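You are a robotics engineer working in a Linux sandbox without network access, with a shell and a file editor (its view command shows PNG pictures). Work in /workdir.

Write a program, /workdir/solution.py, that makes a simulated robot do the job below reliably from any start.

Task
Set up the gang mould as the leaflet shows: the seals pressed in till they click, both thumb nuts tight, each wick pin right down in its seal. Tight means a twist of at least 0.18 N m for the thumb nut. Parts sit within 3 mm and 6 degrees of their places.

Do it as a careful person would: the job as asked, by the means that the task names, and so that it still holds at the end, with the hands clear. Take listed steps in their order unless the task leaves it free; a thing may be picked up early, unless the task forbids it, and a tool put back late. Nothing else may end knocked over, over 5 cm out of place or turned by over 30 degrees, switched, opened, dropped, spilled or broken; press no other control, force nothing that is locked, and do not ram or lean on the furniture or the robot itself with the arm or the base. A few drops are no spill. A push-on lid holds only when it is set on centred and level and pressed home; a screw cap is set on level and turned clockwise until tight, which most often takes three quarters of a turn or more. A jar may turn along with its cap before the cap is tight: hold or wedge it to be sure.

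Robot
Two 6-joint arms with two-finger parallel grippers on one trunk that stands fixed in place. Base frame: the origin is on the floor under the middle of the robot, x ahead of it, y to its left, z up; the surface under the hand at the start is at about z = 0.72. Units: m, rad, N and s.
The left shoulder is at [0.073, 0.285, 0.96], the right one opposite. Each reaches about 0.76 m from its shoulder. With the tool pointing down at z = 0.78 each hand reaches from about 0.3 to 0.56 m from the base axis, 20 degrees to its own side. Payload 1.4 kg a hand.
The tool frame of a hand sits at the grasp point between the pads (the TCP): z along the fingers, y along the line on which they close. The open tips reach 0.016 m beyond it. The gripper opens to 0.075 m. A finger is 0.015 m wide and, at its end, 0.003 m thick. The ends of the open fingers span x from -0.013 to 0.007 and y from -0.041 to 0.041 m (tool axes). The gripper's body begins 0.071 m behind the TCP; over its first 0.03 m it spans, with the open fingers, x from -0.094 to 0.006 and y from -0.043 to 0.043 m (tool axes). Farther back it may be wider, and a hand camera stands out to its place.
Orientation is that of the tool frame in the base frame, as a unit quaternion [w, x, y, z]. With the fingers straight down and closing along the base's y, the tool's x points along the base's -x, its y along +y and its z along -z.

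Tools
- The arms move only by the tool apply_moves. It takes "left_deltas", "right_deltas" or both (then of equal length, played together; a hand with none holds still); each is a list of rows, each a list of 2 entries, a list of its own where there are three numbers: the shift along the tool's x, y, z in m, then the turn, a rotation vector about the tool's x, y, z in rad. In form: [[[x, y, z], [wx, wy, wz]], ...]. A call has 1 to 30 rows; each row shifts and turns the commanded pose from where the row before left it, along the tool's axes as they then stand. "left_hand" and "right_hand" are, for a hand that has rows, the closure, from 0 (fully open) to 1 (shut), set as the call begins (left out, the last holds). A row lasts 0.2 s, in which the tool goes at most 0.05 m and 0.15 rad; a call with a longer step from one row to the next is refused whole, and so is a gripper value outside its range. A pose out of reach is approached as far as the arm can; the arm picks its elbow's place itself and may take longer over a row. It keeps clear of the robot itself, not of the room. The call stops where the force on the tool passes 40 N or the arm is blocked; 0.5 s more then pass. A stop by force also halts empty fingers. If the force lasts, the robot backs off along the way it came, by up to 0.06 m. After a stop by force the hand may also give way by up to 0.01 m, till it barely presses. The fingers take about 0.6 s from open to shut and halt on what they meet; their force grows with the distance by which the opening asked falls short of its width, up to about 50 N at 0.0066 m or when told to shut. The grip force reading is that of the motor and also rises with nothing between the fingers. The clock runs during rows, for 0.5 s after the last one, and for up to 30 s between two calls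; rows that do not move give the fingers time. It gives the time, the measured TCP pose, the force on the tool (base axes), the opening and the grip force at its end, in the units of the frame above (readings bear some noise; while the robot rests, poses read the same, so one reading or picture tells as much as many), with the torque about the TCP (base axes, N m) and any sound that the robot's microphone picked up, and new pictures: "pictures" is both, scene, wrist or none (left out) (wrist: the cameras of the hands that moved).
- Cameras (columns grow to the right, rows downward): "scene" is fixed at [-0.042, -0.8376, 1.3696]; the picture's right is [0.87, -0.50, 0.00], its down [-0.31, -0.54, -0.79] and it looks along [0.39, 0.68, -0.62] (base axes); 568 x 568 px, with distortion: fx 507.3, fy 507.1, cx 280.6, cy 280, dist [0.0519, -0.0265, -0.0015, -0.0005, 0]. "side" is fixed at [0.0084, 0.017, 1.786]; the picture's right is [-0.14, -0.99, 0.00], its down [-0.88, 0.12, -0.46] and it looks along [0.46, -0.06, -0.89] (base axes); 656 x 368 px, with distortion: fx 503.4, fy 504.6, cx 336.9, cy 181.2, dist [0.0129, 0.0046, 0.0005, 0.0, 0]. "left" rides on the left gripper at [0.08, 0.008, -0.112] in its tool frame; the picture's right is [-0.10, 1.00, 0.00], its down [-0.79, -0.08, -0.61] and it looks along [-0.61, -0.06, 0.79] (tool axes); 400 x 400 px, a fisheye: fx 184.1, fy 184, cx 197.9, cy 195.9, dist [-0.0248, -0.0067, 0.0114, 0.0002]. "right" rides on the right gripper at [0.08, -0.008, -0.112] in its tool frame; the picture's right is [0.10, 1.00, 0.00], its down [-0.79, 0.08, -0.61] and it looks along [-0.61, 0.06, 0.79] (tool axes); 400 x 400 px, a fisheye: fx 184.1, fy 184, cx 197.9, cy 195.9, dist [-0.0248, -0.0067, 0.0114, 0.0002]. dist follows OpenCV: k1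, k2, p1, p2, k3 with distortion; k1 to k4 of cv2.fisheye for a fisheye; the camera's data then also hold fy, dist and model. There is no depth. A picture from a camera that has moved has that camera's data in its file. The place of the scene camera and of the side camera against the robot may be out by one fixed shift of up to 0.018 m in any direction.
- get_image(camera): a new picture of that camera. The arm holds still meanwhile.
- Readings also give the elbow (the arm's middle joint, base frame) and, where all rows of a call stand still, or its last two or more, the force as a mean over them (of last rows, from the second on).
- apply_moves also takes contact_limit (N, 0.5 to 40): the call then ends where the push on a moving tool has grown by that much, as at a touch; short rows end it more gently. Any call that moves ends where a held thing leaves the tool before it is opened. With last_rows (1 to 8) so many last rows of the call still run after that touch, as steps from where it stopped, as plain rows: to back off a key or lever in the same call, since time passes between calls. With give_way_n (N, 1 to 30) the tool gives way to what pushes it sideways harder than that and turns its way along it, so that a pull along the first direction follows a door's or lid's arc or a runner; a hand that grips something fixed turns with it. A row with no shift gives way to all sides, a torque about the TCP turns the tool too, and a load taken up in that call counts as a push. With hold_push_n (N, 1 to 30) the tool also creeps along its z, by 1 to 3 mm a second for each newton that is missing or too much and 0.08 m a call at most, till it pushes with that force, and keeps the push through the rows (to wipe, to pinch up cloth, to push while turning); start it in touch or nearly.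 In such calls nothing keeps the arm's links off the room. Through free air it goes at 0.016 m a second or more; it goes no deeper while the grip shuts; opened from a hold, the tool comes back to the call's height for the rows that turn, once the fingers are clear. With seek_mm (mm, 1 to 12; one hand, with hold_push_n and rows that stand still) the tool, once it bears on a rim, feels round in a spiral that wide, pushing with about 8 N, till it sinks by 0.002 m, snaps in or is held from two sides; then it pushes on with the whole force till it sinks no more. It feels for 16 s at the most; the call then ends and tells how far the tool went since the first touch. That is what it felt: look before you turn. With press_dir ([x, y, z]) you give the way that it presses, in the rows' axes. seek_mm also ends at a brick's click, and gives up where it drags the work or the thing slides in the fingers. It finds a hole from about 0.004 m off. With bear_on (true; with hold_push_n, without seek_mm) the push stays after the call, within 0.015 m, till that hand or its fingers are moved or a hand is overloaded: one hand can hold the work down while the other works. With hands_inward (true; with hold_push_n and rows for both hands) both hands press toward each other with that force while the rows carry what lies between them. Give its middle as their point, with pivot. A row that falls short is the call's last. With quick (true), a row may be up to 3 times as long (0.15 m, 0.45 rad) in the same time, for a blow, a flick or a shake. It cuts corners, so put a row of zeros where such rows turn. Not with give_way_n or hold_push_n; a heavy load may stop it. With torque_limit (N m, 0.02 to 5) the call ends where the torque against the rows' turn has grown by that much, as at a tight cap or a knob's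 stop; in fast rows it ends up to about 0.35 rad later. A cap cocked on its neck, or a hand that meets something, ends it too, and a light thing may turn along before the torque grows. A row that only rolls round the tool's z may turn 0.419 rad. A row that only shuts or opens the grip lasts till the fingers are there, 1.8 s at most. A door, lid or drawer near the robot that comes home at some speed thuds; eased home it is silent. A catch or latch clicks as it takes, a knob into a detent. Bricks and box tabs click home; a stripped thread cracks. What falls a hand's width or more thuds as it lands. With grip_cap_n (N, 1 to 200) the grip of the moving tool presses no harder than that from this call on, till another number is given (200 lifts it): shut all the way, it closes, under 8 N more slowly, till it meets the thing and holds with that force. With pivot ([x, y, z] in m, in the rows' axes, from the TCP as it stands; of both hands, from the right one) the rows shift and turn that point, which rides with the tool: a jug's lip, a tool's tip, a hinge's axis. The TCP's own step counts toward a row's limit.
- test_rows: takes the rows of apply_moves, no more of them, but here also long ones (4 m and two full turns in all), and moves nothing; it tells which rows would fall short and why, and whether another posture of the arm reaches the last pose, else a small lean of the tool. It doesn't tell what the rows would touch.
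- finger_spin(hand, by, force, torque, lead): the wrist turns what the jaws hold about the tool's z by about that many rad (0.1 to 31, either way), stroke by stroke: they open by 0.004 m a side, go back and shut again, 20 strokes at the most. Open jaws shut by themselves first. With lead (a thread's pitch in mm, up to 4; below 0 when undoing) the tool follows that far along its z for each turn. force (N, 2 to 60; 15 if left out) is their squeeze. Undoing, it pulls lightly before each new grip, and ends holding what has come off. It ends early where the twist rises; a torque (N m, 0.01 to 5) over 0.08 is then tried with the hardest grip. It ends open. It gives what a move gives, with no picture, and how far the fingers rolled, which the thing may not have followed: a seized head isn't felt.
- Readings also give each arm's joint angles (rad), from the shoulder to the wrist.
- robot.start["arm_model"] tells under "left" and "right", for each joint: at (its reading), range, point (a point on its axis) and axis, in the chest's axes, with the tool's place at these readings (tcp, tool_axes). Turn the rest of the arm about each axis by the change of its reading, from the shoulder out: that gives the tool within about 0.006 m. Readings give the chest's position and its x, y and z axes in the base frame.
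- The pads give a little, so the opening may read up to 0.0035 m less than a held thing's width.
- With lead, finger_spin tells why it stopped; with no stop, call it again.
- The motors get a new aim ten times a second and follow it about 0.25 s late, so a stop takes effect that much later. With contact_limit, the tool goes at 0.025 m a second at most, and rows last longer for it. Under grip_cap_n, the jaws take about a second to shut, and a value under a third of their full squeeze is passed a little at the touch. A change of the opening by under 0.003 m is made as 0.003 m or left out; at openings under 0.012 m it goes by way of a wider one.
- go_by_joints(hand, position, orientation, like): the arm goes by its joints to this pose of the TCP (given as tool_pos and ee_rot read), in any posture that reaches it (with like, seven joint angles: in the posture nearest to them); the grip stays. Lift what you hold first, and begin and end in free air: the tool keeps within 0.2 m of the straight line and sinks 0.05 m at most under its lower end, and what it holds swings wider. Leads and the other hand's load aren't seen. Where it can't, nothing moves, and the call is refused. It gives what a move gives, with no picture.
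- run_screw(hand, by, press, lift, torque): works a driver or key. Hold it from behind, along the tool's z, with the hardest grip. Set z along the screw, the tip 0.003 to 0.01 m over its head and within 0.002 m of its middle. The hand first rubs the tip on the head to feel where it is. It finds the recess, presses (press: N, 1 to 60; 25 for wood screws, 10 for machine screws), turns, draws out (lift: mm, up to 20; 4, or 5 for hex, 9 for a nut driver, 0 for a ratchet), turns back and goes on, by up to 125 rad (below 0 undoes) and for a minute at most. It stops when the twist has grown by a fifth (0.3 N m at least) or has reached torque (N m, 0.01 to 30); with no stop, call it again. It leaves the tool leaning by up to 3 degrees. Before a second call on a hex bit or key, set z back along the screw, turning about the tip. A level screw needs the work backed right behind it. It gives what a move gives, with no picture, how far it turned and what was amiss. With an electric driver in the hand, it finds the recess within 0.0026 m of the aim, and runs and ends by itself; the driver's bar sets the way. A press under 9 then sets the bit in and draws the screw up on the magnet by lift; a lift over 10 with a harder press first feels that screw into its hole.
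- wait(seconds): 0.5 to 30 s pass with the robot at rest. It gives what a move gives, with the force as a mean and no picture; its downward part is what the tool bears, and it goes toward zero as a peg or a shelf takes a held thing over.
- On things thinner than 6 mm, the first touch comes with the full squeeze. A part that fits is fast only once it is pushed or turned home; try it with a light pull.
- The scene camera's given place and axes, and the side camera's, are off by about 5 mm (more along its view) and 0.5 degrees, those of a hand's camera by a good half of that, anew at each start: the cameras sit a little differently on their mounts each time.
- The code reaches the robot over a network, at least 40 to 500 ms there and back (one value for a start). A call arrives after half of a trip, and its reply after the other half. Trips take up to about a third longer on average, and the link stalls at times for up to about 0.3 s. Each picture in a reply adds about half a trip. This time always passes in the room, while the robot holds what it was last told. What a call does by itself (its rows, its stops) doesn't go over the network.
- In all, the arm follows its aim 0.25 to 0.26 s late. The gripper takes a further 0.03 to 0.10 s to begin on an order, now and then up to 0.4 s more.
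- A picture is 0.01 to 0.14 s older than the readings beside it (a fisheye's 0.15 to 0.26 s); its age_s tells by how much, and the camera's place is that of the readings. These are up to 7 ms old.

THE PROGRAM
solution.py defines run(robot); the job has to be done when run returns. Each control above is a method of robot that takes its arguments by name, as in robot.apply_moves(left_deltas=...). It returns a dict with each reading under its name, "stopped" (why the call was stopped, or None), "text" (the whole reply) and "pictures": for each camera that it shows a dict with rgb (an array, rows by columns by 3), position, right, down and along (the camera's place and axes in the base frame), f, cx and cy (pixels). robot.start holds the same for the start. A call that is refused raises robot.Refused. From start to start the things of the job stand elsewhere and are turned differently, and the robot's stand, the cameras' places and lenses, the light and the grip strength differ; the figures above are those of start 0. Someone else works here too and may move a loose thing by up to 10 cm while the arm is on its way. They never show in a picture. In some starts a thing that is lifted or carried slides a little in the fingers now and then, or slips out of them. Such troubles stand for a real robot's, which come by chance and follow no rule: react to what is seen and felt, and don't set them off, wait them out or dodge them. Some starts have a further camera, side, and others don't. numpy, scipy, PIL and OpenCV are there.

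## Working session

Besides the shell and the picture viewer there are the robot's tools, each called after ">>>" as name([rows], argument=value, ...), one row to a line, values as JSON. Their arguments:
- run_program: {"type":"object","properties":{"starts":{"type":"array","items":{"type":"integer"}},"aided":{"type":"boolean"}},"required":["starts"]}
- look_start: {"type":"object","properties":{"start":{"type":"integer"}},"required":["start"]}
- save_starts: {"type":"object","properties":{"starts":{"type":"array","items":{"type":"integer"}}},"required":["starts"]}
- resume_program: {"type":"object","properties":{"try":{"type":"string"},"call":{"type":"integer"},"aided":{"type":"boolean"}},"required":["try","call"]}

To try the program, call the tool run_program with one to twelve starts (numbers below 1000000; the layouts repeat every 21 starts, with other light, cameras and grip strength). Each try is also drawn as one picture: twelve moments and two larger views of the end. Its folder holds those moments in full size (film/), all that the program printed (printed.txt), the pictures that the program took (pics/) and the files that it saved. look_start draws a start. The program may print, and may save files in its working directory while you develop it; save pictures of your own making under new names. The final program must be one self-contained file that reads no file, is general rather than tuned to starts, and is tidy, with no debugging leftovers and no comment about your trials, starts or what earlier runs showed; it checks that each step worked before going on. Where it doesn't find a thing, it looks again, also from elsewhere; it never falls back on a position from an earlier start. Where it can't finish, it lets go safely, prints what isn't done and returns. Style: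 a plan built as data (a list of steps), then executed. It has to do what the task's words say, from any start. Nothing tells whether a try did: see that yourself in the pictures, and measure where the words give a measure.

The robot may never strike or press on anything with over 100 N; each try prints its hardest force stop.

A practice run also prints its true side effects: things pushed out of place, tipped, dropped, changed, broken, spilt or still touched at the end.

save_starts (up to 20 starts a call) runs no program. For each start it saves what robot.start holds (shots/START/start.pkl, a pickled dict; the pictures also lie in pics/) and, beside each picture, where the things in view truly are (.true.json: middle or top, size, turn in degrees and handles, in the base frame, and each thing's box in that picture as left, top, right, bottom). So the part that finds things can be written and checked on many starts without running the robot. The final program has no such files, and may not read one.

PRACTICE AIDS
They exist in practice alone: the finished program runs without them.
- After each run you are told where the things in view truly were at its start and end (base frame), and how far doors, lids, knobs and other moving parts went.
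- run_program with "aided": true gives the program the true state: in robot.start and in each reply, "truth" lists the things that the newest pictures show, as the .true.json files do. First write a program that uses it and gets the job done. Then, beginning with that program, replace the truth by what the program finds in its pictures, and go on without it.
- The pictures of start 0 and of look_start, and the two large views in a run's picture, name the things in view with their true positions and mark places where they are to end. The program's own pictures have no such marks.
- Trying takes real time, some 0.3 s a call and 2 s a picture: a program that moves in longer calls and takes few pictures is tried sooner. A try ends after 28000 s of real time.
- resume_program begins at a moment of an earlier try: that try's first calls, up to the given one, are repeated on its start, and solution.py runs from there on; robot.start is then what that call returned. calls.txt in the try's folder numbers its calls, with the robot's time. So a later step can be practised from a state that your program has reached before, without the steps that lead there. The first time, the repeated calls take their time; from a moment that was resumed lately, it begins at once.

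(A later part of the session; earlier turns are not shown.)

```bash
cd /workdir && cat s/g_bench.py s/f_paths.py
```

```text
# ---------------------------------------------------------------- the bench and what stands on it


BACK_OFF = 0.04
HAND = Shape([block(0.1, 0.05, -0.25, 0.02)])
PITCHES = np.arange(-25, 66, 5) * DEG
ALL_PITCHES = np.arange(-180, 180, 5) * DEG
YAWS = np.arange(-180, 180, 10) * DEG


def grips(height, yaws=(0,), places=(0,), pitches=PITCHES):
    """Poses in the tool's frame of a part that is gripped at that height, for each lean of the hand."""
    return inv([shift([0, y, height]) @ leaning(yaw, pitch) @ shift(-TIP)
                for yaw, y, pitch in product(yaws, places, pitches)])


@dataclass(eq=False)
class Kind:
    """A kind of part: how it is found, gripped and seated."""
    name: str
    count: int
    shape: Shape
    spot: tuple  # colour, height, and the radii of the spot and of its surround
    holds: np.ndarray
    width: float  # across the fingers
    squeeze: float
    seat: float  # height of its foot in the mould
    entry: float  # length of the straight way down into its seat
    exit: float = 0.012  # length of the straight way up from where it waits
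    foot: float = 0.0  # height of its foot while it waits
    weight: float = 0.1
    yaws: tuple = tuple(YAWS)  # turns about its axis that leave it the same
    squashes: tuple = (1.0,)  # shares of its width that may be left in the grip
    rests: tuple = (0,)  # tilts of its axis at which it comes to rest, in degrees; first that on its side
    leeway: float = 0.0  # a tilt from which it safely falls upright, in degrees
    key: callable = None  # the colour by which its silhouette is seen


@dataclass(eq=False)
class Part:
    kind: Kind
    pose: np.ndarray
    home: np.ndarray = None  # where it was taken from
    seat: np.ndarray = None  # where it has been brought
    clicked: bool = False
    seated: bool = False
    doubtful: bool = False  # it may lie another way up than its pose tells

    @property
    def body(self):
        return self.kind.shape, self.pose

    @property
    def middle(self):
        return carry(self.pose, self.kind.shape.solids[0, 5:].mean() * Z)


SEALS = Kind("seal", 4, SEAL, (redness, 0.013, (0, 0.014), (0.024, 0.034)), grips(0.015),
             width=0.031, squeeze=16, seat=0.012, entry=0.004, squashes=(1.0, 0.95, 0.9, 0.85))
TUBES = Kind("tube", 4, TUBE, (darkness, 0.104, (0, 0.013), (0.018, 0.026)), grips(0.085),
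             width=0.038, squeeze=200, seat=0.02, entry=0.0105, weight=1.3)
PLATES = Kind("plate", 1, PLATE, (blueness, 0.008, (0, 0.025), ()), grips(0, (-90 * DEG, 90 * DEG), (-0.027, 0, 0.027)),
              width=0.056, squeeze=200, seat=0.096, entry=0.0375, foot=PLATE_REST - TABLE, weight=2.7, yaws=(0.0,))
NUTS = Kind("nut", 2, NUT, (brassiness, 0.015, (0.004, 0.013), (0.021, 0.03)), grips(0.012),
            width=0.029, squeeze=25, seat=0.104, entry=0.0295, weight=0.7)
CAPS = Kind("cap", 4, CAP, (greenness, 0.013, (0.01, 0.022), (0.03, 0.04)), grips(0.0075),
            width=0.046, squeeze=20, seat=0.1165, entry=0.0075, squashes=(1.0, 0.97, 0.94))
PINS = Kind("pin", 4, PIN, (darkness, 0.141, (0, 0.006), (0.012, 0.02)), grips(0.1315),
            width=0.012, squeeze=200, seat=0.015, entry=0.1205, exit=0.05, foot=0.004)
KINDS = (PLATES, PINS, TUBES, SEALS, CAPS, NUTS)


def fallen(kind, shape, pitches=ALL_PITCHES, **changes):
    """The kind that a part has while it does not stand upright."""
    return replace(kind, shape=shape, holds=grips(shape.middle, pitches=pitches), foot=0.0, exit=0.012, **changes)


FALLEN = {
    SEALS: fallen(SEALS, Tumbled(SEAL, 0.005, [(0.008, 1, 0.002)]),
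                  key=redness, rests=(113, 0, 90, 180), leeway=35, width=0.036),
    TUBES: fallen(TUBES, Tumbled(TUBE, 0.09), np.arange(-65, 121, 5) * DEG,
                  key=greyness, rests=(87, 0, 180), leeway=8, spot=(greyness, 0.022, (0, 0.015), (0.032, 0.042))),
    NUTS: fallen(NUTS, Tumbled(NUT, 0.013, [(0.0204, 1, 0.0036), (0, -1, 0.0036)]),
                 key=brassiness, rests=(90, 0, 49, 180), leeway=18),
    CAPS: fallen(CAPS, Tumbled(CAP, 0.0075, [(0.017, 1, 0.0035), (0.009, -1, 0.002)]),
                 key=greenness, rests=(90, 0, 180), leeway=35),
    PINS: fallen(PINS, Tumbled(PIN, 0.135),
                 key=greyness, rests=(88, 75, 100), spot=(darkness, 0.008, (0, 0.006), (0.014, 0.022))),
}
TWO_FACED = (SEALS, NUTS, CAPS)  # from afar these look the same upside down
UPRIGHT = {lying: kind for kind, lying in FALLEN.items()}

PARK = (0.27, 0.36, 0.98, 0, 0)  # x, y, z, yaw and pitch (degrees) of the left hand; the right is its mirror image
LOOKOUTS = np.array([(0.36, 0.32, 0.95, 0, -5), (0.48, 0.36, 0.96, 10, 20), (0.46, 0.26, 0.95, -45, 15),
                     (0.42, 0.10, 0.94, -80, 10), (0.38, -0.04, 0.94, -45, 18), (0.33, 0.04, 0.94, -25, -3),
                     (0.47, 0.07, 0.94, -10, 22), (0.40, 0.14, 0.95, 25, 10)])
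DETOURS = np.array([(0, 0, 0, 0, 0), (-0.01, 0.02, 0.01, 10, 3), (-0.02, 0, 0.02, -10, 6)])


def posture(arm, x, y, z, yaw, pitch):
    s = np.sign(SHOULDER[arm.side][1])
    return inverse(arm.side, shift([x, s * y, z]) @ leaning(s * yaw * DEG, pitch * DEG))


class Bench:
    """Both arms, and where everything is as far as the pictures tell."""

    def __init__(self, robot):
        self.robot = robot
        self.arms = [Arm(robot, side) for side in SHOULDER]
        self.base = self.leaflet = self.rack = self.rest = None
        self.parts = []
        self.mirages = []  # places where a part seemed to be, but was not
        self.searches = 0

    def lookouts(self):
        """The places to look from, a little different for each search."""
        self.searches += 1
        return LOOKOUTS + DETOURS[(self.searches - 1) % len(DETOURS)]

    def survey(self):
        """Calibrates both arms and finds everything on the table."""
        views, lookouts = {}, self.lookouts()
        for arm in self.arms:
            arm.errors = ERROR_MEAN
            arm.anchor(posture(arm, *PARK))
        for arm in self.arms:
            views[arm] = []
            for lookout in lookouts:
                arm.glide([posture(arm, *lookout)])
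                views[arm].append(arm.snap())
            arm.glide([posture(arm, *PARK)])
            arm.calibrate_mount(views[arm])
        everything = sum(views.values(), [])
        self.rest = find_plate(everything)
        for rough, arm in product((True, False), self.arms):
            calibrate(arm, views[arm], [(PLATE, self.rest)], rough)
        self.base = find_base(everything, self.rest)
        for arm in self.arms:
            calibrate(arm, views[arm], [(PLATE, self.rest), (BASE, self.base)], False)
        self.leaflet = find_leaflet(everything, self.base)
        self.rack = find_rack(self.spots(everything, PINS))
        self.parts = [Part(PLATES, self.rest)]
        for y in RACK_HOLES:
            self.parts.append(Part(PINS, self.match(everything, PINS, self.rack @ shift([0, y, PINS.foot])).pose))
        self.find_loose(everything, as_laid_out=True)
        if any(map(self.missing, KINDS)):
            self.look_again()

    def match(self, views, kind, pose, rise=1e-5, scales=(3, 2, 1.5, 1), blockers=()):
        """Fits a part that stands upright near a pose; `rise` is how far its height may be out."""
        shape = RACKED_PIN if kind is PINS else kind.shape
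        slack = spread(0.004, rise, 1e-5, 0.015 if kind is PLATES else 1e-5)
        return fit(views, [(shape, pose)], slack, scales, blockers=blockers)

    def missing(self, kind):
        return kind.count - sum(part.kind.name == kind.name for part in self.parts)

    def find_standing(self, views, kind):
        """The parts of this kind that seem to stand upright, the likeliest first."""
        guesses = [find_plate(views)] if kind is PLATES else [
            standing(*xy, TABLE + kind.foot) for xy in best_spots(self.spots(views, kind), self.missing(kind) + 2, 0.15)]
        matches = [self.match(views, kind, guess, blockers=[part.body for part in self.parts]) for guess in guesses]
        for match in matches: note('  found', kind.name, mm(place_of(match.pose)[:2]), match.count, f2(match.support))  #D
        return [Part(kind, match.pose) for match in sorted(matches, key=lambda match: -match.support) if match.support > 0.48]

    def lying_spots(self, views, kind):
        """For each cell, how clearly the views show a fallen part on the table, the base or the plate there."""
        floors = self.floor(GRID) - TABLE
        rises = [rise for rise in (0, 0.018, 0.104) if rise < floors.max() + 0.005 and not (rise and kind.name == "tube")]
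        scores = sum(self.spots(views, kind, rise) * (abs(floors - rise) < 0.005) for rise in rises)
        for place in self.mirages:
            scores[norm(GRID - place) < 0.025] *= 0.6
        return scores

    def find_fallen(self, views, kind):
        """The parts of this kind that seem to lie about, the likeliest first."""
        lying, found = FALLEN[kind], []
        scores = self.lying_spots(views, lying)
        for part in self.parts:
            scores[norm(GRID - part.middle[:2]) < 0.015 * (part.kind is kind)] = 0
        for xy in best_spots(scores, self.missing(kind) + 2, 0.2):
            foot = np.r_[xy, self.floor(xy)]
            near = sorted(views, key=lambda view: norm(view.eye - foot) + (not view.shows(view.project(foot))))[:4]
            agreement, pose = ways_of_lying(near, lying, foot, self.obstacles())[0]
            found.append((scores[norm(GRID - xy) < MM].max() + 0.5 * agreement, Part(lying, pose, doubtful=True)))
            note('  lying', kind.name, mm(foot), f2([found[-1][0], agreement, tilt_of(pose) / DEG]))  #D
        return [part for _, part in sorted(found, key=lambda pair: -pair[0])]

    def floor(self, xy):
        """The height of the table, the base or the plate at these places."""
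        heights = np.full(xy.shape[:-1], TABLE)
        for shape, pose in [(BASE, self.base)] + [part.body for part in self.parts if part.kind is PLATES]:
            _, _, hx, hy, _, _, top = shape.solids[0]
            over = (abs((xy - pose[:2, 3]) @ pose[:2, :2]) < [hx, hy]).all(-1)
            heights = np.where(over, pose[2, 3] + top, heights)
        return heights

    def find_loose(self, views, as_laid_out=False):
        """Finds the parts that are missing, and anew those that are free. One that is at a new place is doubtful."""
        held = [arm.part for arm in self.arms]
        for kind in KINDS:
            before = [part for part in self.loose(kind) if not part.kind.foot and part not in held]
            self.parts = [part for part in self.parts if part not in before]
            for search in (self.find_standing, self.find_fallen)[:1 + (kind in FALLEN)]:
                for part in search(views, kind) if self.missing(kind) else ():
                    taken = self.fixtures()[:2] + [other.body for other in self.parts if other not in held]
                    if self.missing(kind) and clearance(shift(part.middle), np.zeros((1, 4)), taken) > 0.003:
                        known = any(old.kind is kind and not old.doubtful and norm(place_of(old.pose - part.pose)) < 0.008
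                                    for old in before)
                        part.doubtful |= kind in TWO_FACED and not (as_laid_out or known)
                        self.parts.append(part)

    def look_again(self):
        """Finds the loose parts once more, with every hand that is free."""
        views, lookouts = [], self.lookouts()
        for arm in self.arms:
            if not arm.part:
                self.park(self.other(arm))
                for lookout in lookouts:
                    with suppress(Trouble):
                        self.travel(arm, arm.tool(posture(arm, *lookout)))
                        arm.open_to(FULL_OPENING)
                        views.append(self.look(arm))
        self.find_loose(views)

    def spots(self, views, kind, rise=0.0):
        colour, height, inner, outer = kind.spot
        scores = spot_map(views, colour, TABLE + rise + height, inner, outer).astype(np.float32)
        local = carry(inv(self.base), np.concatenate([GRID, 0 * GRID[..., :1]], -1))
        return scores * ((abs(local[..., 0] - 0.035) < 0.29) & (abs(local[..., 1] - 0.02) < 0.6))

    def other(self, arm):
        return next(a for a in self.arms if a is not arm)

    def fixtures(self):
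        return [(BASE, self.base), (LEAFLET, self.leaflet), (RACK, self.rack), (REST, self.rest)]

    def obstacles(self, but=None):
        return self.fixtures() + [part.body for part in self.parts if part is not but]

    def loose(self, kind):
        return [part for part in self.parts if part.kind.name == kind.name and part.seat is None]

    def seat(self, kind, y):
        return self.base @ shift([0, y, kind.seat])

    def brought_to(self, seat):
        return next((part for part in self.parts if part.seat is not None and np.allclose(part.seat, seat)), None)

    def landmarks(self):
        return [(BASE, self.base)] + [part.body for part in self.parts
                                      if part.pose is self.rest or part.seated and part.kind in (PLATES, TUBES, CAPS)]

    def look(self, arm):
        """A picture whose camera pose is pinned to the mould, if enough of the mould shows."""
        view = arm.snap()
        view.mask_hand(arm.mount)
        view.pose = arm.camera()
        if arm.part:
            arm.part.pose = arm.tool() @ arm.hold
        before = view.pose  #D
        match = sight(view, self.landmarks(), (0.002, 0.006), (3, 2, 1.5, 1, 1), [part.body for part in self.parts])
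        note('   look', len(LOG) - 1, match and (match.count, f2(match.support), mm(carry(view.pose @ inv(before), place_of(arm.tool())) - place_of(arm.tool()))))  #D
        if match:
            arm.sightings.append((view.q, view.pose, match.covariance))
            arm.calibrate()
            arm.nearby = np.eye(4)
            arm.nearby = view.pose @ inv(arm.camera())
        keep_view((len(LOG) - 1, {**view.__dict__, 'rgb': cv2.imencode('.png', view.rgb)[1], 'clear': cv2.imencode('.png', view.clear)[1]}, arm.mount, [(p.kind.name, p.pose) for p in self.parts], self.base))  #D
        return view

    def travel(self, arm, tool):
        """Takes the hand, and what it holds, by a free way to a pose."""
        step = six_of(inv(arm.tool()) @ tool)
        if norm(step[:3]) > 0.1 or norm(step[3:]) > 0.3:
            arm.nearby = np.eye(4)
        if arm.room(arm.joints_for(tool)) < -0.07:
            raise Trouble(f"the {arm.side} hand cannot reach")
        balls = hand_balls(max(arm.opening, FULL_OPENING * (1 - arm.closure)))
        if arm.part:
            balls = np.vstack([balls, load_balls(arm.part.kind.shape, arm.hold)])
        things = self.obstacles(arm.part) + [(HAND, self.other(arm).tool())]
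        arm.glide(find_way(arm, arm.joints_for(tool), balls, things))

    def park(self, arm):
        arm.nearby = np.eye(4)
        if abs(arm.aim - posture(arm, *PARK)).max() > 0.1:
            self.travel(arm, arm.tool(posture(arm, *PARK)))

    def rate(self, arm, holds, poses, rise, opening, things):
        """The cost of having a part at each of the poses, for each way of holding it; infinite if impossible."""
        tools = poses[None] @ inv(holds)[:, None]
        able = (tools[..., 2, 2] < -0.35) & (abs(tools[..., 2, 1]) < 0.55)
        costs, tools = np.full(able.shape, np.inf), tools[able]
        stops = np.stack([tools, shift(rise / 2 * Z) @ tools, shift(rise * Z) @ tools, tools @ shift(-BACK_OFF * Z)], 1)
        q = arm.joints_for(stops)
        room = arm.room(q).min(-1)
        able[able] = reached = room > 0.02
        if reached.any():
            tools, stops, q, room = tools[reached], stops[reached], q[reached], room[reached]
            fingers, bulk = (clearance(stops, balls, things).min(-1) for balls in np.split(hand_balls(opening), [-17]))
            pitch, backward = np.arccos(np.minimum(-tools[:, 2, 2], 1)), np.maximum(tools[:, 2, 0], 0)
            costs[able] = np.where((fingers > 0) & (bulk > 0), 0, np.inf) + (
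                np.exp(-fingers / 0.003) + 2 * np.exp(-bulk / 0.006) + 2 * np.exp(-room / 0.08)
                + 1.5 * pitch ** 2 + 5 * backward + 0.08 * q[:, 0, 5] ** 2)
            for setback in arm.setbacks:
                apart = norm(six_of(inv(setback) @ tools) / [0.08, 0.08, 0.08, 0.3, 0.3, 0.3])
                costs[able] += np.exp(-apart ** 2)
        return costs


# ---------------------------------------------------------------- keeping clear of things


def load_balls(shape, in_hand):
    """Balls that fill a held thing, in the tool's frame."""
    balls = []
    for _, y, hx, hy, radius, z0, z1 in shape.solids:
        size = min(max(radius, hx), max((z1 - z0) / 2, 0.004))
        ring = [(np.cos(a), np.sin(a)) for a in np.arange(8) * np.pi / 4] if radius > size else [(0, 0)]
        spots = [(u * (radius - size), y + v * (radius - size)) for u, v in ring] if radius else \
            product((size - hx, hx - size), np.linspace(size - hy, hy - size, 20))
        heights = np.linspace(z0 + size, z1 - size, int((z1 - z0) / max(size, 0.01) + 0.7) or 1)
        balls += [[*carry(in_hand, [*spot, z]), size] for spot in spots for z in heights]
    return np.array(balls)


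def clearance(tools, balls, things):
    """The least gap between balls that ride on each tool pose and the table or the (shape, pose) pairs."""
    centres = carry(np.nan_to_num(tools), balls[:, :3])
    gaps = np.minimum((centres[..., 2] - TABLE - balls[:, 3]).min(-1) + 0.004, 0.05)
    for shape, pose in things:
        local = carry(inv(pose), centres)
        reach = abs(shape.solids[:, :2]) + shape.solids[:, 2:4] + shape.solids[:, 4:5]
        near = (abs(local[..., :2]) < reach.max(0) + balls[:, 3:] + 0.05).all(-1)
        gap = np.full(near.shape, 0.05)
        gap[near] = shape.distance(local[near])
        gaps = np.minimum(gaps, np.where(near, gap - balls[:, 3], 0.05).min(-1))
    return gaps


def line(start, end, count=12):
    """Tool poses on the straight way between two poses."""
    part = np.linspace(0, 1, count + 1)[1:, None]
    poses = start @ rigid(part * six_of(inv(start) @ end) * [0, 0, 0, 1, 1, 1])
    poses[:, :3, 3] = place_of(start) + part * (place_of(end) - place_of(start))
    return poses


def find_way(arm, goal, balls, things):
    """Joint angles of a short way from the arm's aim to the goal that keeps clear of the things.

    Ways grow out from both ends, first upward and then at random, till two of them can be joined.
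    """
    def gaps(path):
        return clearance(arm.tool(path), balls, things)

    def length(path):
        return norm(np.diff(place_of(forward(arm.side, path)), axis=0)).sum() + 0.15 * abs(np.diff(path, axis=0)).max(1).sum()

    def leg(a, b):
        return np.linspace(a, b, int(length(np.array([a, b])) / 0.008) + 2)

    def clear(path, care):
        near_ends = [0.7 * max(gap, 0.0) - 0.002 * (gap < 0.002) + 0.25 * care * norm(place_of(forward(arm.side, path) - pose))
                     for gap, pose in zip(end_gaps, end_poses)]
        return (arm.room(path).min() >= least_room
                and (gaps(path) >= np.minimum(np.minimum(*near_ends), 0.015 * care) + min(end_gaps.min(), 0)).all())

    def upward(q):
        pose = forward(arm.side, q)
        inward = (SHOULDER[arm.side] - place_of(pose)) * [1, 1, 0]
        for up, back in list(product((0, 0.025, 0.05, 0.08, 0.12, 0.17), (0, 0.1, 0.25, 0.4)))[1:]:
            stop = inverse(arm.side, shift(up * Z + back * inward) @ pose)
            yield stop if arm.room(stop) > 0.02 else inverse(arm.side, shift(back * inward) @ pose) - [0, 2 * up, 0, 0, 0, 0]

    def random_stop(q):
        six = dice.normal(size=6) * [1, 1, 1, 4, 4, 4] * dice.uniform(0.01, 0.05)
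        return inverse(arm.side, shift(0.01 * Z) @ forward(arm.side, q) @ rigid(six))

    ends = np.array([arm.aim, goal])
    end_poses, end_gaps, least_room = forward(arm.side, ends), gaps(ends), min(0.01, arm.room(ends).min()) - 1e-6
    if clear(leg(*ends), 1):
        return leg(*ends)
    dice, trees = np.random.default_rng(0), [[end[None]] for end in ends]
    for stage, care in enumerate(np.r_[np.linspace(1, 0.35, 5), [0.35] * 5]):
        for tree in trees:
            ways = [tree[int(len(tree) * dice.random() ** 2)] for _ in range(40)]
            stops = [(way, random_stop(way[-1])) for way in ways] if stage else product(tree[:1], upward(tree[0][-1]))
            tree += [np.vstack([way, leg(way[-1], stop)]) for way, stop in stops
                     if arm.room(stop) > 0.01 and clear(leg(way[-1], stop), care)]
            tips = np.array([way[-1] for way in tree])
            tree[:] = [tree[i] for i in np.argsort(-gaps(tips) - 0.2 * arm.tool(tips)[:, 2, 3])]
        pairs = product(*[tree[:10] if stage else tree for tree in trees])
        for first, last in sorted(pairs, key=lambda pair: length(np.vstack([pair[0], pair[1][::-1]]))):
            middle = leg(first[-1], last[-1])
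            if clear(middle[::4], care) and clear(middle, care):
                note('way', stage) if stage else None  #D
                return np.vstack([first, middle, last[::-1]])
    raise Trouble(f"there is no free way for the {arm.side} hand")
```

```bash
cd /workdir && cat s/d_arm.py; for s in 10 2; do echo "=== $s"; grep -E "^ *[0-9.]* *(move|inspect|lying|DONE|TROUBLE|final)|gripped|locate" runs/027_start$s/notes.txt | cut -c1-220; done
```

```text
# ---------------------------------------------------------------- one arm

STILL = [[0, 0, 0], [0, 0, 0]]
FULL_OPENING = 0.075
# The balls (x, y, z, radius) that the robot's own guard keeps off its trunk.
GUARDED = MM * np.array([[x, s * y, z, radius] for s in (-1, 1) for x, y, z, radius in (
    (99, 11, -127, 22), (-8, 45, -46, 37), (-59, 29, -226, 38), (-77, 55, -58, 29), (-5, 31, 3, 33), (-16, 0, -161, 46))])
SLACK = np.array([0.008, 0.014, 0.014, 0.012, -0.01, 0.01])  # more than a joint's aim can move before the joint follows
SHAKE = 0.012 * (-0.7) ** np.arange(6)[:, None] * np.array([1, 1, -1, 1, 1, 1])
ERROR_MEAN = np.array([0] * 6 + [0.026, 0, 0.09] + [0, 0, -0.003] + [0, 0, -0.003, 0, 0, 0])
ERROR_SPREAD = np.array([0.06, 0.02, 0.02] + [0.06] * 3 + [0.015, 0.015, 0.04] + [0.03, 0.03, 0.005]
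                        + [0.001, 0.001, 0.002] + [0.005] * 3)


class Arm:
    """Moves one arm, and keeps a model of where its hand truly is for given readings.

    `errors` holds the joints' offsets (6), their sag under the hand's weight (3), a shift of the whole
    arm (3) and of the hand on its wrist (6).
    """

    def __init__(self, robot, side):
        self.robot, self.side = robot, side
        self.reading = robot.start
        self.aim = self.command = self.q
        self.closure = 0.0
        self.mount = CAMERA_MOUNT[side]
        self.errors = ERROR_MEAN
        self.sightings = []
        self.nearby = np.eye(4)
        self.part = self.hold = None
        self.weight = 0.0
        self.trails = []
        self.setbacks = []  # tool poses at which something went wrong

    @property
    def q(self):
        w, x, y, z = self.reading[self.side + "_ee_rot"]
        T = shift(self.reading[self.side + "_tool_pos"])
        T[:3, :3] = Rotation.from_quat([x, y, z, w]).as_matrix()
        return inverse(self.side, T)

    @property
    def opening(self):
        return self.reading[self.side + "_gripper_width"]

    def joint_errors(self, q, errors):
        weight = -levers(self.side, q, carry(forward(self.side, q), [-0.044, 0, -0.12]))[..., 2, :]
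        return errors[:6] + weight * np.r_[0, errors[6:9], 0, 0]

    def modelled_tool(self, q, errors):
        return shift(errors[9:12]) @ forward(self.side, q + self.joint_errors(q, errors)) @ rigid(errors[12:])

    def tool(self, q=None):
        """The true pose of the tool."""
        return self.nearby @ self.modelled_tool(self.q if q is None else q, self.errors)

    def camera(self, q=None):
        return self.tool(q) @ self.mount

    def joints_for(self, tool):
        """The readings at which the tool truly has these poses."""
        q = inverse(self.side, inv(self.nearby @ shift(self.errors[9:12])) @ tool @ inv(rigid(self.errors[12:])))
        return q - self.joint_errors(q, self.errors)

    def room(self, q):
        """How far a posture is from the joints' limits and from the robot's trunk; negative if impossible."""
        room = np.array(joint_room(q))
        able = room > -0.1
        centres = carry(forward(self.side, q[able]), GUARDED[:, :3])
        room[able] = np.minimum(room[able], 8 * (TRUNK.distance(centres) - GUARDED[:, 3]).min(-1))
        return room

    def calibrate_mount(self, views):
        """Finds the camera's place on the hand from the outline of the fingers."""
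        for view in views:
            view.pose = self.mount
        match = fit(views, [(finger_shape(views[0].opening), np.eye(4))], spread(0.003, 0.003, 0.005, 0.005),
                    (8, 6, 4, 3, 2, 1.5, 1, 1), frame=self.mount)
        self.mount = self.mount @ inv(match.pose) @ self.mount
        for view in views:
            view.pose = self.camera(view.q)
            view.mask_hand(self.mount)

    def calibrate(self):
        """Fits `errors` to the camera poses that were measured in pictures."""
        q, measured, noise = (np.array(column) for column in zip(*self.sightings))
        play = np.diag(np.square([0.002, 0.0015, 0.0015, 0.003, 0.002, 0.002]))
        for _ in range(5):
            back = inv(self.modelled_tool(q, self.errors) @ self.mount)
            misfit = six_of(back @ measured)
            slope = np.stack([six_of(back @ self.modelled_tool(q, self.errors + 1e-5 * step) @ self.mount) / 1e-5
                              for step in np.eye(18)], -1)
            weight = inv(2 * noise + slope[..., :6] @ play @ np.swapaxes(slope[..., :6], 1, 2))
            size = np.einsum("ni,nij,nj->n", misfit, weight, misfit)
            weight /= (1 + size / max(12, 2 * np.median(size)))[:, None, None] ** 2
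            pull = np.swapaxes(slope, 1, 2) @ weight
            self.errors = self.errors + np.linalg.solve(
                (pull @ slope).sum(0) + np.diag(ERROR_SPREAD ** -2),
                np.einsum("nij,nj->i", pull, misfit) - (self.errors - ERROR_MEAN) / ERROR_SPREAD ** 2)

    def call(self, control, **arguments):
        try:
            self.reading = control(**arguments)
        except self.robot.Refused as refusal:
            raise Trouble(f"the {self.side} arm refused: {refusal}") from None
        if self.part and "heard: snap" in self.reading["text"]:
            self.part.clicked = True
        return self.reading

    def send(self, rows, **options):
        options.update({self.side + "_deltas": rows, self.side + "_hand": self.closure})
        return self.call(self.robot.apply_moves, **options)

    def steps(self, path):
        """The shifts and turns of the tool from each posture of a path to the next."""
        poses = forward(self.side, path)
        return six_of(inv(poses[:-1]) @ poses[1:])

    def play(self, aims, rest=0, **options):
        """Gives the motors one aim per row, raised by what the load would pull it down."""
        if np.isnan(aims).any():
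            raise Trouble(f"the {self.side} hand cannot reach")
        commands = self.pressing(np.vstack([aims] + [aims[-1]] * rest), TIP, self.weight * Z)
        stops = np.vstack([self.command, commands])
        steps = self.steps(stops) / (3 if options.get("quick") else 1)
        counts = np.maximum(norm(steps[:, :3]) / 0.048, norm(steps[:, 3:]) / 0.145).astype(int) + 1
        stops = np.vstack([stops[0]] + [np.linspace(a, b, n + 1)[1:] for a, b, n in zip(stops, stops[1:], counts)])
        rows = self.steps(stops).reshape(-1, 2, 3).tolist()
        for first in range(0, len(rows), 30):
            reply = self.send(rows[first:first + 30], **options)
            halted = reply["stopped"] or next((key for key in reply if "as far as" in key), None)
            if halted:
                self.aim = self.command = self.q
                raise Trouble(f"the {self.side} arm stopped: {halted}")
        self.aim, self.command = np.array(aims[-1]), commands[-1]

    def glide(self, path, speed=0.2, rest=0):
        """Follows a path of joint angles from the present aim, with a soft start and stop."""
        path = np.vstack([self.aim, path])
        if np.isnan(path).any():
            raise Trouble(f"the {self.side} hand cannot reach")
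        steps = self.steps(path)
        rows = np.r_[0, np.cumsum(np.maximum(norm(steps[:, :3]), 0.33 * norm(steps[:, 3:])) / (0.2 * speed) + 1e-9)]
        count = int(np.ceil(rows[-1])) + (2 if rows[-1] > 2 else 0)
        pace = np.minimum(np.minimum(np.arange(1, count + 1), np.arange(count, 0, -1)), 3)
        marks = np.cumsum(pace) / pace.sum() * rows[-1]
        self.play(np.stack([np.interp(marks, rows, joint) for joint in path.T], 1), rest)

    def anchor(self, q):
        """Goes to these joints by an absolute command, after which the aim is known exactly."""
        T = forward(self.side, q)
        x, y, z, w = Rotation.from_matrix(T[:3, :3]).as_quat().tolist()
        self.call(self.robot.go_by_joints, hand=self.side, position=place_of(T).tolist(), orientation=[w, x, y, z])
        self.aim = self.command = np.array(q)

    def slide(self, tool, speed=0.08):
        """Takes the tool on a straight line to a true pose."""
        path = self.joints_for(line(self.tool(), tool))
        if (self.room(path) < -0.07).any():
            raise Trouble(f"the {self.side} hand cannot reach")
        self.glide(path + np.linspace(1, 0, len(path) + 1)[1:, None] * (self.aim - self.q), speed)

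    def settle(self, tool, tolerance=1.3 * MM):
        """Shakes the friction out of the joints till the finger tips rest where that pose puts them."""
        goal, trails = self.joints_for(tool), []
        while len(trails) < 4 and norm((carry(self.tool(), TIP) - carry(tool, TIP)) * [1, 1, 0.7]) > tolerance:
            aim = goal + np.sum(trails, 0) / (len(trails) + 1)
            self.play(np.vstack([aim + SHAKE, aim]))
            trails.append(aim - self.q)
        note('   settle', len(trails), mm(carry(self.tool(), TIP) - carry(tool, TIP)))  #D

    @property
    def trail(self):
        """How far the joints have lately stayed behind their aim on the way down."""
        return np.mean(self.trails[-5:], 0) if self.trails else np.zeros(6)

    def come_down(self, tool, rise=0.014):
        """Rises and comes down to a true pose with all joints sliding, so that they trail alike each time."""
        goal = self.joints_for(tool)
        above = self.joints_for(shift(rise * Z) @ tool) - goal
        sense = np.where([0, 1, 1, 1, 0, 0], np.sign(above), np.sign(SLACK))
        start = sense * np.maximum(abs(above), abs(SLACK))
        self.play(goal + self.trail + np.vstack([above, np.outer([1, 0.65, 0.35, 0.12, 0], start)]))
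        self.trails.append(self.aim - self.q)

    def go_on_down(self, tool, speed=0.015):
        """Carries on straight down from where `come_down` ended."""
        self.glide(self.joints_for(line(self.tool(self.aim - self.trail), tool)) + self.trail, speed)

    def pressing(self, q, point, force):
        """The aim at which the arm, held at joints q, presses with that force at a point of the tool."""
        lever = levers(self.side, q, carry(forward(self.side, q), point))[..., :3, :]
        return q + (np.asarray(force)[..., None] * lever).sum(-2) / JOINT_STIFFNESS

    def press(self, q, point, force):
        """Presses down with that force, as straight as the soft joints allow."""
        lever = levers(self.side, q, carry(forward(self.side, q), point))[:3]
        stiffest = np.linalg.solve(lever / JOINT_STIFFNESS @ lever.T, Z)
        for share in np.linspace(0, 1, 6):
            aim = self.pressing(q, point, -force * (share * stiffest / stiffest[2] + (1 - share) * Z))
            lag = six_of(inv(forward(self.side, q)) @ forward(self.side, aim))
            if norm(lag[:3]) < 0.088 and norm(lag[3:]) < 0.22:
                break
        note('   press', force, f2(share), mm(norm(lag[:3])), mm(norm(lag[3:])), f2(stiffest / stiffest[2]))  #D
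        self.glide([aim], 0.1)

    def wiggle(self, q, point, down, sideways):
        """Presses down lightly while a sideways push goes round and round and the wrist turns to and fro."""
        rows = np.arange(14)
        swell = np.sin(np.linspace(0.3, np.pi, len(rows)))
        push, angles = sideways * swell, rows * 2 * np.pi / 5
        aims = self.pressing(q, point, np.c_[push * np.cos(angles), push * np.sin(angles), 0 * push - down])
        aims[:, 5] += 0.022 * swell * np.sin(rows * 2 * np.pi / 3.5)
        self.play(aims)

    def grip(self, force):
        self.closure = 1.0
        self.send([STILL] * 3, grip_cap_n=force)

    def open_to(self, opening):
        self.closure = float(np.clip(1 - opening / FULL_OPENING, 0, 1))

    def snap(self):
        picture = self.send([STILL], pictures="wrist")["pictures"][self.side]
        return View(picture, self.side, self.q, self.opening)


=== 10
  lying seal [380.0, 276.0, 720.0] [1.47, 1.18, 0.08]
  lying seal [490.0, 148.0, 720.0] [1.1, 0.99, 179.79]
  lying seal [484.0, 212.0, 720.0] [1.06, 0.95, 179.89]
move tube left [4.18, 65.0, 0.0, 80.0] [310.7, 118.2, 738.7]
   locate tube 141 0.77 [-1.5, 0.7, 1.3]
   locate tube 135 0.78 [0.0, -0.5, -0.3]
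   gripped 36.4 58.8
  lying tube [350.0, 200.0, 720.0] [0.8, 0.64, 88.06]
  lying tube [410.0, -654.0, 720.0] [0.72, 0.49, 86.05]
  lying tube [700.0, -206.0, 720.0] [0.69, 0.64, 87.31]
inspect 94 tube [323.4, 169.6] [348.0, 194.0] [[0.88, 86.46], [0.68, 89.36], [0.35, 1.04], [0.31, 179.1]] 0.88
move tube left [3.64, 75.0, 86.46, 8.0] [348.7, 10.8, 722.6]
   locate tube 145 0.46 [-0.7, 1.9, -0.8]
   locate tube 145 0.46 [-1.2, 2.4, -1.0]
   gripped 37.1 59.0
DONE tube
move seal right [10.35, -35.0, 0.0, 84.0] [419.3, 152.5, 738.9]
   locate seal 68 0.72 [0.1, -1.1, -0.1]
   locate seal 58 0.67 [0.1, -0.3, -0.2]
   gripped 34.4 12.3
inspect 133 seal [412.9, 147.8] [392.0, 134.0] [[1.3, 179.18], [0.83, 89.66], [0.83, 113.54], [0.73, 112.88]] 1.3
  lying seal [390.0, 134.0, 720.0] [1.5, 1.27, 179.43]
  lying seal [490.0, 148.0, 720.0] [1.12, 1.05, 89.77]
  lying seal [484.0, 212.0, 720.0] [1.06, 0.98, 179.77]
inspect 174 seal [380.3, 278.9] [388.0, 226.0] [[1.32, 0.33], [0.93, 179.94], [0.65, 113.74], [0.64, 113.04]] 1.32
inspect 180 seal [388.8, 132.8] [390.0, 132.0] [[1.24, 179.59], [0.8, 89.95], [0.76, 113.85], [0.75, 89.83]] 1.24
move seal left [10.18, -135.0, 179.59, 113.0] [419.0, 137.3, 740.2]
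   locate seal 75 0.71 [1.8, -3.3, -0.1]
   locate seal 75 0.59 [0.1, -2.0, -0.1]
   gripped 34.9 12.0
inspect 200 seal [415.9, 135.7] [412.0, 136.0] [[1.13, 112.44], [0.92, 90.48], [0.68, 89.86], [0.65, 113.09]] 1.13
move seal right [6.01, -65.0, 112.44, 35.0] [355.0, -302.9, 730.9]
   locate seal 59 0.47 [-0.7, 1.4, -0.1]
   locate seal 60 0.57 [1.7, 1.9, -0.3]
   gripped 34.7 11.8
inspect 221 seal [356.7, -301.6] [356.0, -304.0] [[1.59, 0.21], [0.91, 179.79], [0.69, 114.03], [0.66, 91.06]] 1.59
DONE seal
move nut right [10.67, 50.0, 0.0, 84.0] [366.2, 68.5, 733.7]
   locate nut 60 0.65 [2.7, -0.0, -0.1]
   locate nut 54 0.56 [-0.0, 2.3, -0.1]
   gripped 28.8 22.6
inspect 245 nut [352.7, 75.5] [358.0, 74.0] [[1.02, 91.52], [0.97, 49.28], [0.69, 49.16], [0.59, 89.84]] 1.02
move nut left [4.13, -105.0, 91.52, 150.0] [420.6, 131.8, 745.0]
   locate nut 58 0.71 [0.7, 0.7, 0.2]
   locate nut 60 0.93 [-1.8, -2.5, -0.1]
   gripped 29.2 21.5
TROUBLE nut the left arm stopped: stopped in row 8 (left hand): the held thing left the tool; the commanded pose is now the measured one
  lying nut [384.0, 86.0, 720.0] [0.89, 0.81, 91.05]
  lying nut [544.0, -390.0, 720.0] [0.89, 1.16, 49.06]
move cap left [10.23, 45.0, 0.0, 84.0] [351.3, 143.5, 742.9]
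   locate cap 69 0.71 [3.1, -2.0, -0.3]
   locate cap 78 0.65 [-0.7, 0.6, 0.1]
   gripped 43.9 17.4
inspect 313 cap [353.0, 152.8] [358.0, 154.0] [[1.17, 89.92], [1.15, 90.22], [0.43, 179.6], [0.25, 0.4]] 1.17
move cap right [3.78, 140.0, 89.92, 150.0] [351.8, -121.9, 745.0]
   locate cap 70 0.91 [0.6, 3.7, -0.2]
   locate cap 67 0.94 [0.3, -1.9, 0.8]
   gripped 44.6 17.1
  lying nut [384.0, 86.0, 720.0] [0.94, 0.85, 91.35]
  lying nut [540.0, -392.0, 720.0] [0.84, 1.12, 48.92]
  lying nut [444.0, -522.0, 720.0] [0.47, 0.53, 180.0]
inspect 371 cap [364.8, -114.8] [366.0, -114.0] [[1.53, 179.39], [1.09, 1.05], [0.53, 90.62], [0.48, 90.38]] 1.53
move cap left [10.51, -130.0, 179.39, 90.0] [358.8, 156.5, 743.0]
   locate cap 69 0.72 [2.3, -2.0, 0.1]
   locate cap 69 0.8 [0.4, 2.9, -0.2]
   gripped 44.3 16.7
inspect 392 cap [352.3, 150.9] [360.0, 150.0] [[1.19, 90.6], [1.18, 89.46], [0.59, 179.72], [0.46, 0.42]] 1.19
move cap right [3.63, -40.0, 90.6, 35.0] [358.7, -117.8, 733.2]
   locate cap 70 0.99 [-0.3, 3.2, -0.2]
   locate cap 66 0.98 [0.2, -1.6, 0.7]
   gripped 45.4 17.7
inspect 416 cap [356.4, -120.8] [354.0, -122.0] [[1.55, 0.97], [1.18, 179.48], [0.53, 90.77], [0.53, 90.17]] 1.55
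DONE cap
move pin right [4.65, 65.0, 0.0, 80.0] [239.9, 216.5, 721.5]
   locate pin 74 0.85 [-0.6, -1.1, 0.5]
   locate pin 73 0.86 [-2.1, 1.0, -0.6]
   gripped 11.2 58.8
  lying pin [356.0, 144.0, 720.0] [1.07, 0.75, 86.55]
  lying pin [444.0, -2.0, 740.0] [0.75, 0.74, 73.1]
  lying pin [440.0, -532.0, 720.0] [0.49, 0.25, 87.46]
  lying nut [384.0, 86.0, 720.0] [0.95, 0.93, 92.41]
  lying nut [540.0, -392.0, 720.0] [0.79, 0.91, 0.02]
inspect 474 pin [353.8, 144.1] [354.0, 146.0] [[0.79, 84.44], [0.53, 98.23], [0.38, 99.95], [0.38, 88.62]] 0.79
final [3.99]
   locate pin 132 0.49 [0.4, -1.0, -0.1]
   locate pin 127 0.5 [0.8, -1.8, -0.7]
   gripped 11.7 58.7
TROUBLE pin the left hand cannot reach
=== 2
move tube left [4.15, 65.0, 0.0, 80.0] [221.4, 45.0, 738.7]
   locate tube 145 0.74 [0.2, -0.1, -5.1]
   locate tube 132 0.82 [-0.3, 0.1, -0.2]
   gripped 36.8 57.8
  lying tube [318.0, 44.0, 720.0] [0.96, 0.72, 87.39]
  lying tube [284.0, 44.0, 720.0] [0.74, 0.79, 87.26]
  lying tube [656.0, -206.0, 720.0] [0.66, 0.67, 86.9]
inspect 93 tube [276.4, 44.2] [308.0, 38.0] [[0.9, 83.86], [0.72, 91.34], [0.44, 179.53], [0.41, 0.65]] 0.9
move tube left [3.33, 75.0, 83.86, 8.0] [310.0, -242.5, 722.6]
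   locate tube 145 0.4 [1.2, 0.0, 1.1]
   locate tube 145 0.39 [0.7, -1.0, 0.3]
   gripped 36.3 58.0
DONE tube
move seal left [10.09, -35.0, 0.0, 84.0] [310.0, 40.0, 738.9]
   locate seal 64 0.77 [-0.0, 0.2, -0.2]
   locate seal 55 1.0 [-0.0, -1.2, -0.2]
   gripped 35.0 10.9
inspect 131 seal [308.6, 38.8] [310.0, 28.0] [[1.39, 0.15], [0.94, 179.83], [0.78, 112.67], [0.72, 89.28]] 1.39
inspect 172 seal [309.6, 25.2] [310.0, 26.0] [[1.5, 0.19], [0.84, 179.79], [0.75, 114.1], [0.63, 90.4]] 1.5
DONE seal
move nut right [10.53, 50.0, 0.0, 84.0] [453.5, -213.8, 733.7]
   locate nut 60 0.57 [1.8, 4.3, -0.0]
   locate nut 58 0.6 [0.7, 2.2, -0.0]
   gripped 29.0 22.7
inspect 193 nut [461.5, -225.9] [510.0, -290.0] [[1.01, 49.85], [0.75, 49.19], [0.74, 0.37], [0.73, 89.84]] 1.01
move nut left [inf, -180.0, 49.85, 180.0] [310.0, 105.0, 740.4]
TROUBLE nut inf
move cap right [9.72, -35.0, 0.0, 84.0] [313.7, -38.5, 742.9]
   locate cap 68 1.0 [-0.9, -0.4, 0.1]
   locate cap 54 1.0 [0.1, 0.1, 0.1]
   gripped 44.6 16.2
inspect 220 cap [311.9, -44.1] [328.0, -42.0] [[1.24, 90.57], [1.21, 89.48], [0.39, 179.73], [0.38, 0.36]] 1.24
move cap right [3.95, -100.0, 90.57, 150.0] [310.0, 108.8, 745.0]
   locate cap 69 0.8 [0.9, 0.8, -0.2]
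   locate cap 70 0.83 [-0.4, -0.1, -0.1]
   gripped 44.9 17.5
  lying cap [514.0, -392.0, 720.0] [0.89, 0.85, 0.19]
  lying cap [312.0, 94.0, 720.0] [1.19, 1.48, 179.52]
  lying cap [362.0, -178.0, 720.0] [1.01, 1.45, 179.88]
inspect 274 cap [312.7, 93.5] [312.0, 94.0] [[1.51, 179.64], [1.03, 1.1], [0.6, 89.65], [0.56, 89.39]] 1.51
move cap left [10.45, 150.0, 179.64, 97.0] [306.3, 111.4, 744.7]
   locate cap 54 1.0 [-0.5, -0.3, -0.2]
   locate cap 54 1.0 [-0.2, 0.0, -0.1]
   gripped 43.7 17.0
inspect 294 cap [304.9, 105.2] [304.9, 105.2] [[0.16, 89.8], [0.12, 90.3], [0.01, 179.86], [-0.02, 0.17]] 0.12
TROUBLE cap the cap is not where it seemed to be
  lying cap [516.0, -392.0, 720.0] [0.96, 0.91, 0.4]
  lying cap [362.0, -180.0, 720.0] [0.89, 1.21, 179.44]
  lying cap [384.0, -352.0, 720.0] [0.93, 1.32, 179.3]
move pin right [4.12, 65.0, 0.0, 80.0] [194.9, -111.5, 721.5]
   locate pin 74 0.8 [-1.3, -1.1, 0.1]
   locate pin 73 0.78 [-0.5, -0.0, -0.2]
   gripped 11.3 58.4
  lying pin [316.0, -40.0, 720.0] [1.09, 0.69, 99.49]
  lying pin [536.0, -416.0, 720.0] [0.42, 0.28, 89.48]
  lying pin [406.0, 104.0, 740.0] [0.76, 0.97, 86.68]
  lying cap [518.0, -390.0, 720.0] [0.89, 0.89, 90.76]
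  lying cap [360.0, -358.0, 720.0] [1.0, 1.36, 179.38]
  lying cap [362.0, -178.0, 720.0] [0.93, 1.29, 179.36]
inspect 387 pin [313.1, -45.2] [314.0, -42.0] [[0.94, 86.97], [0.57, 100.31], [0.43, 87.27], [0.41, 74.81]] 0.94
final [4.56]
   locate pin 133 0.77 [-0.6, 0.8, -3.6]
   locate pin 126 0.72 [0.3, -0.2, -0.2]
   gripped 11.7 57.6
DONE pin
```

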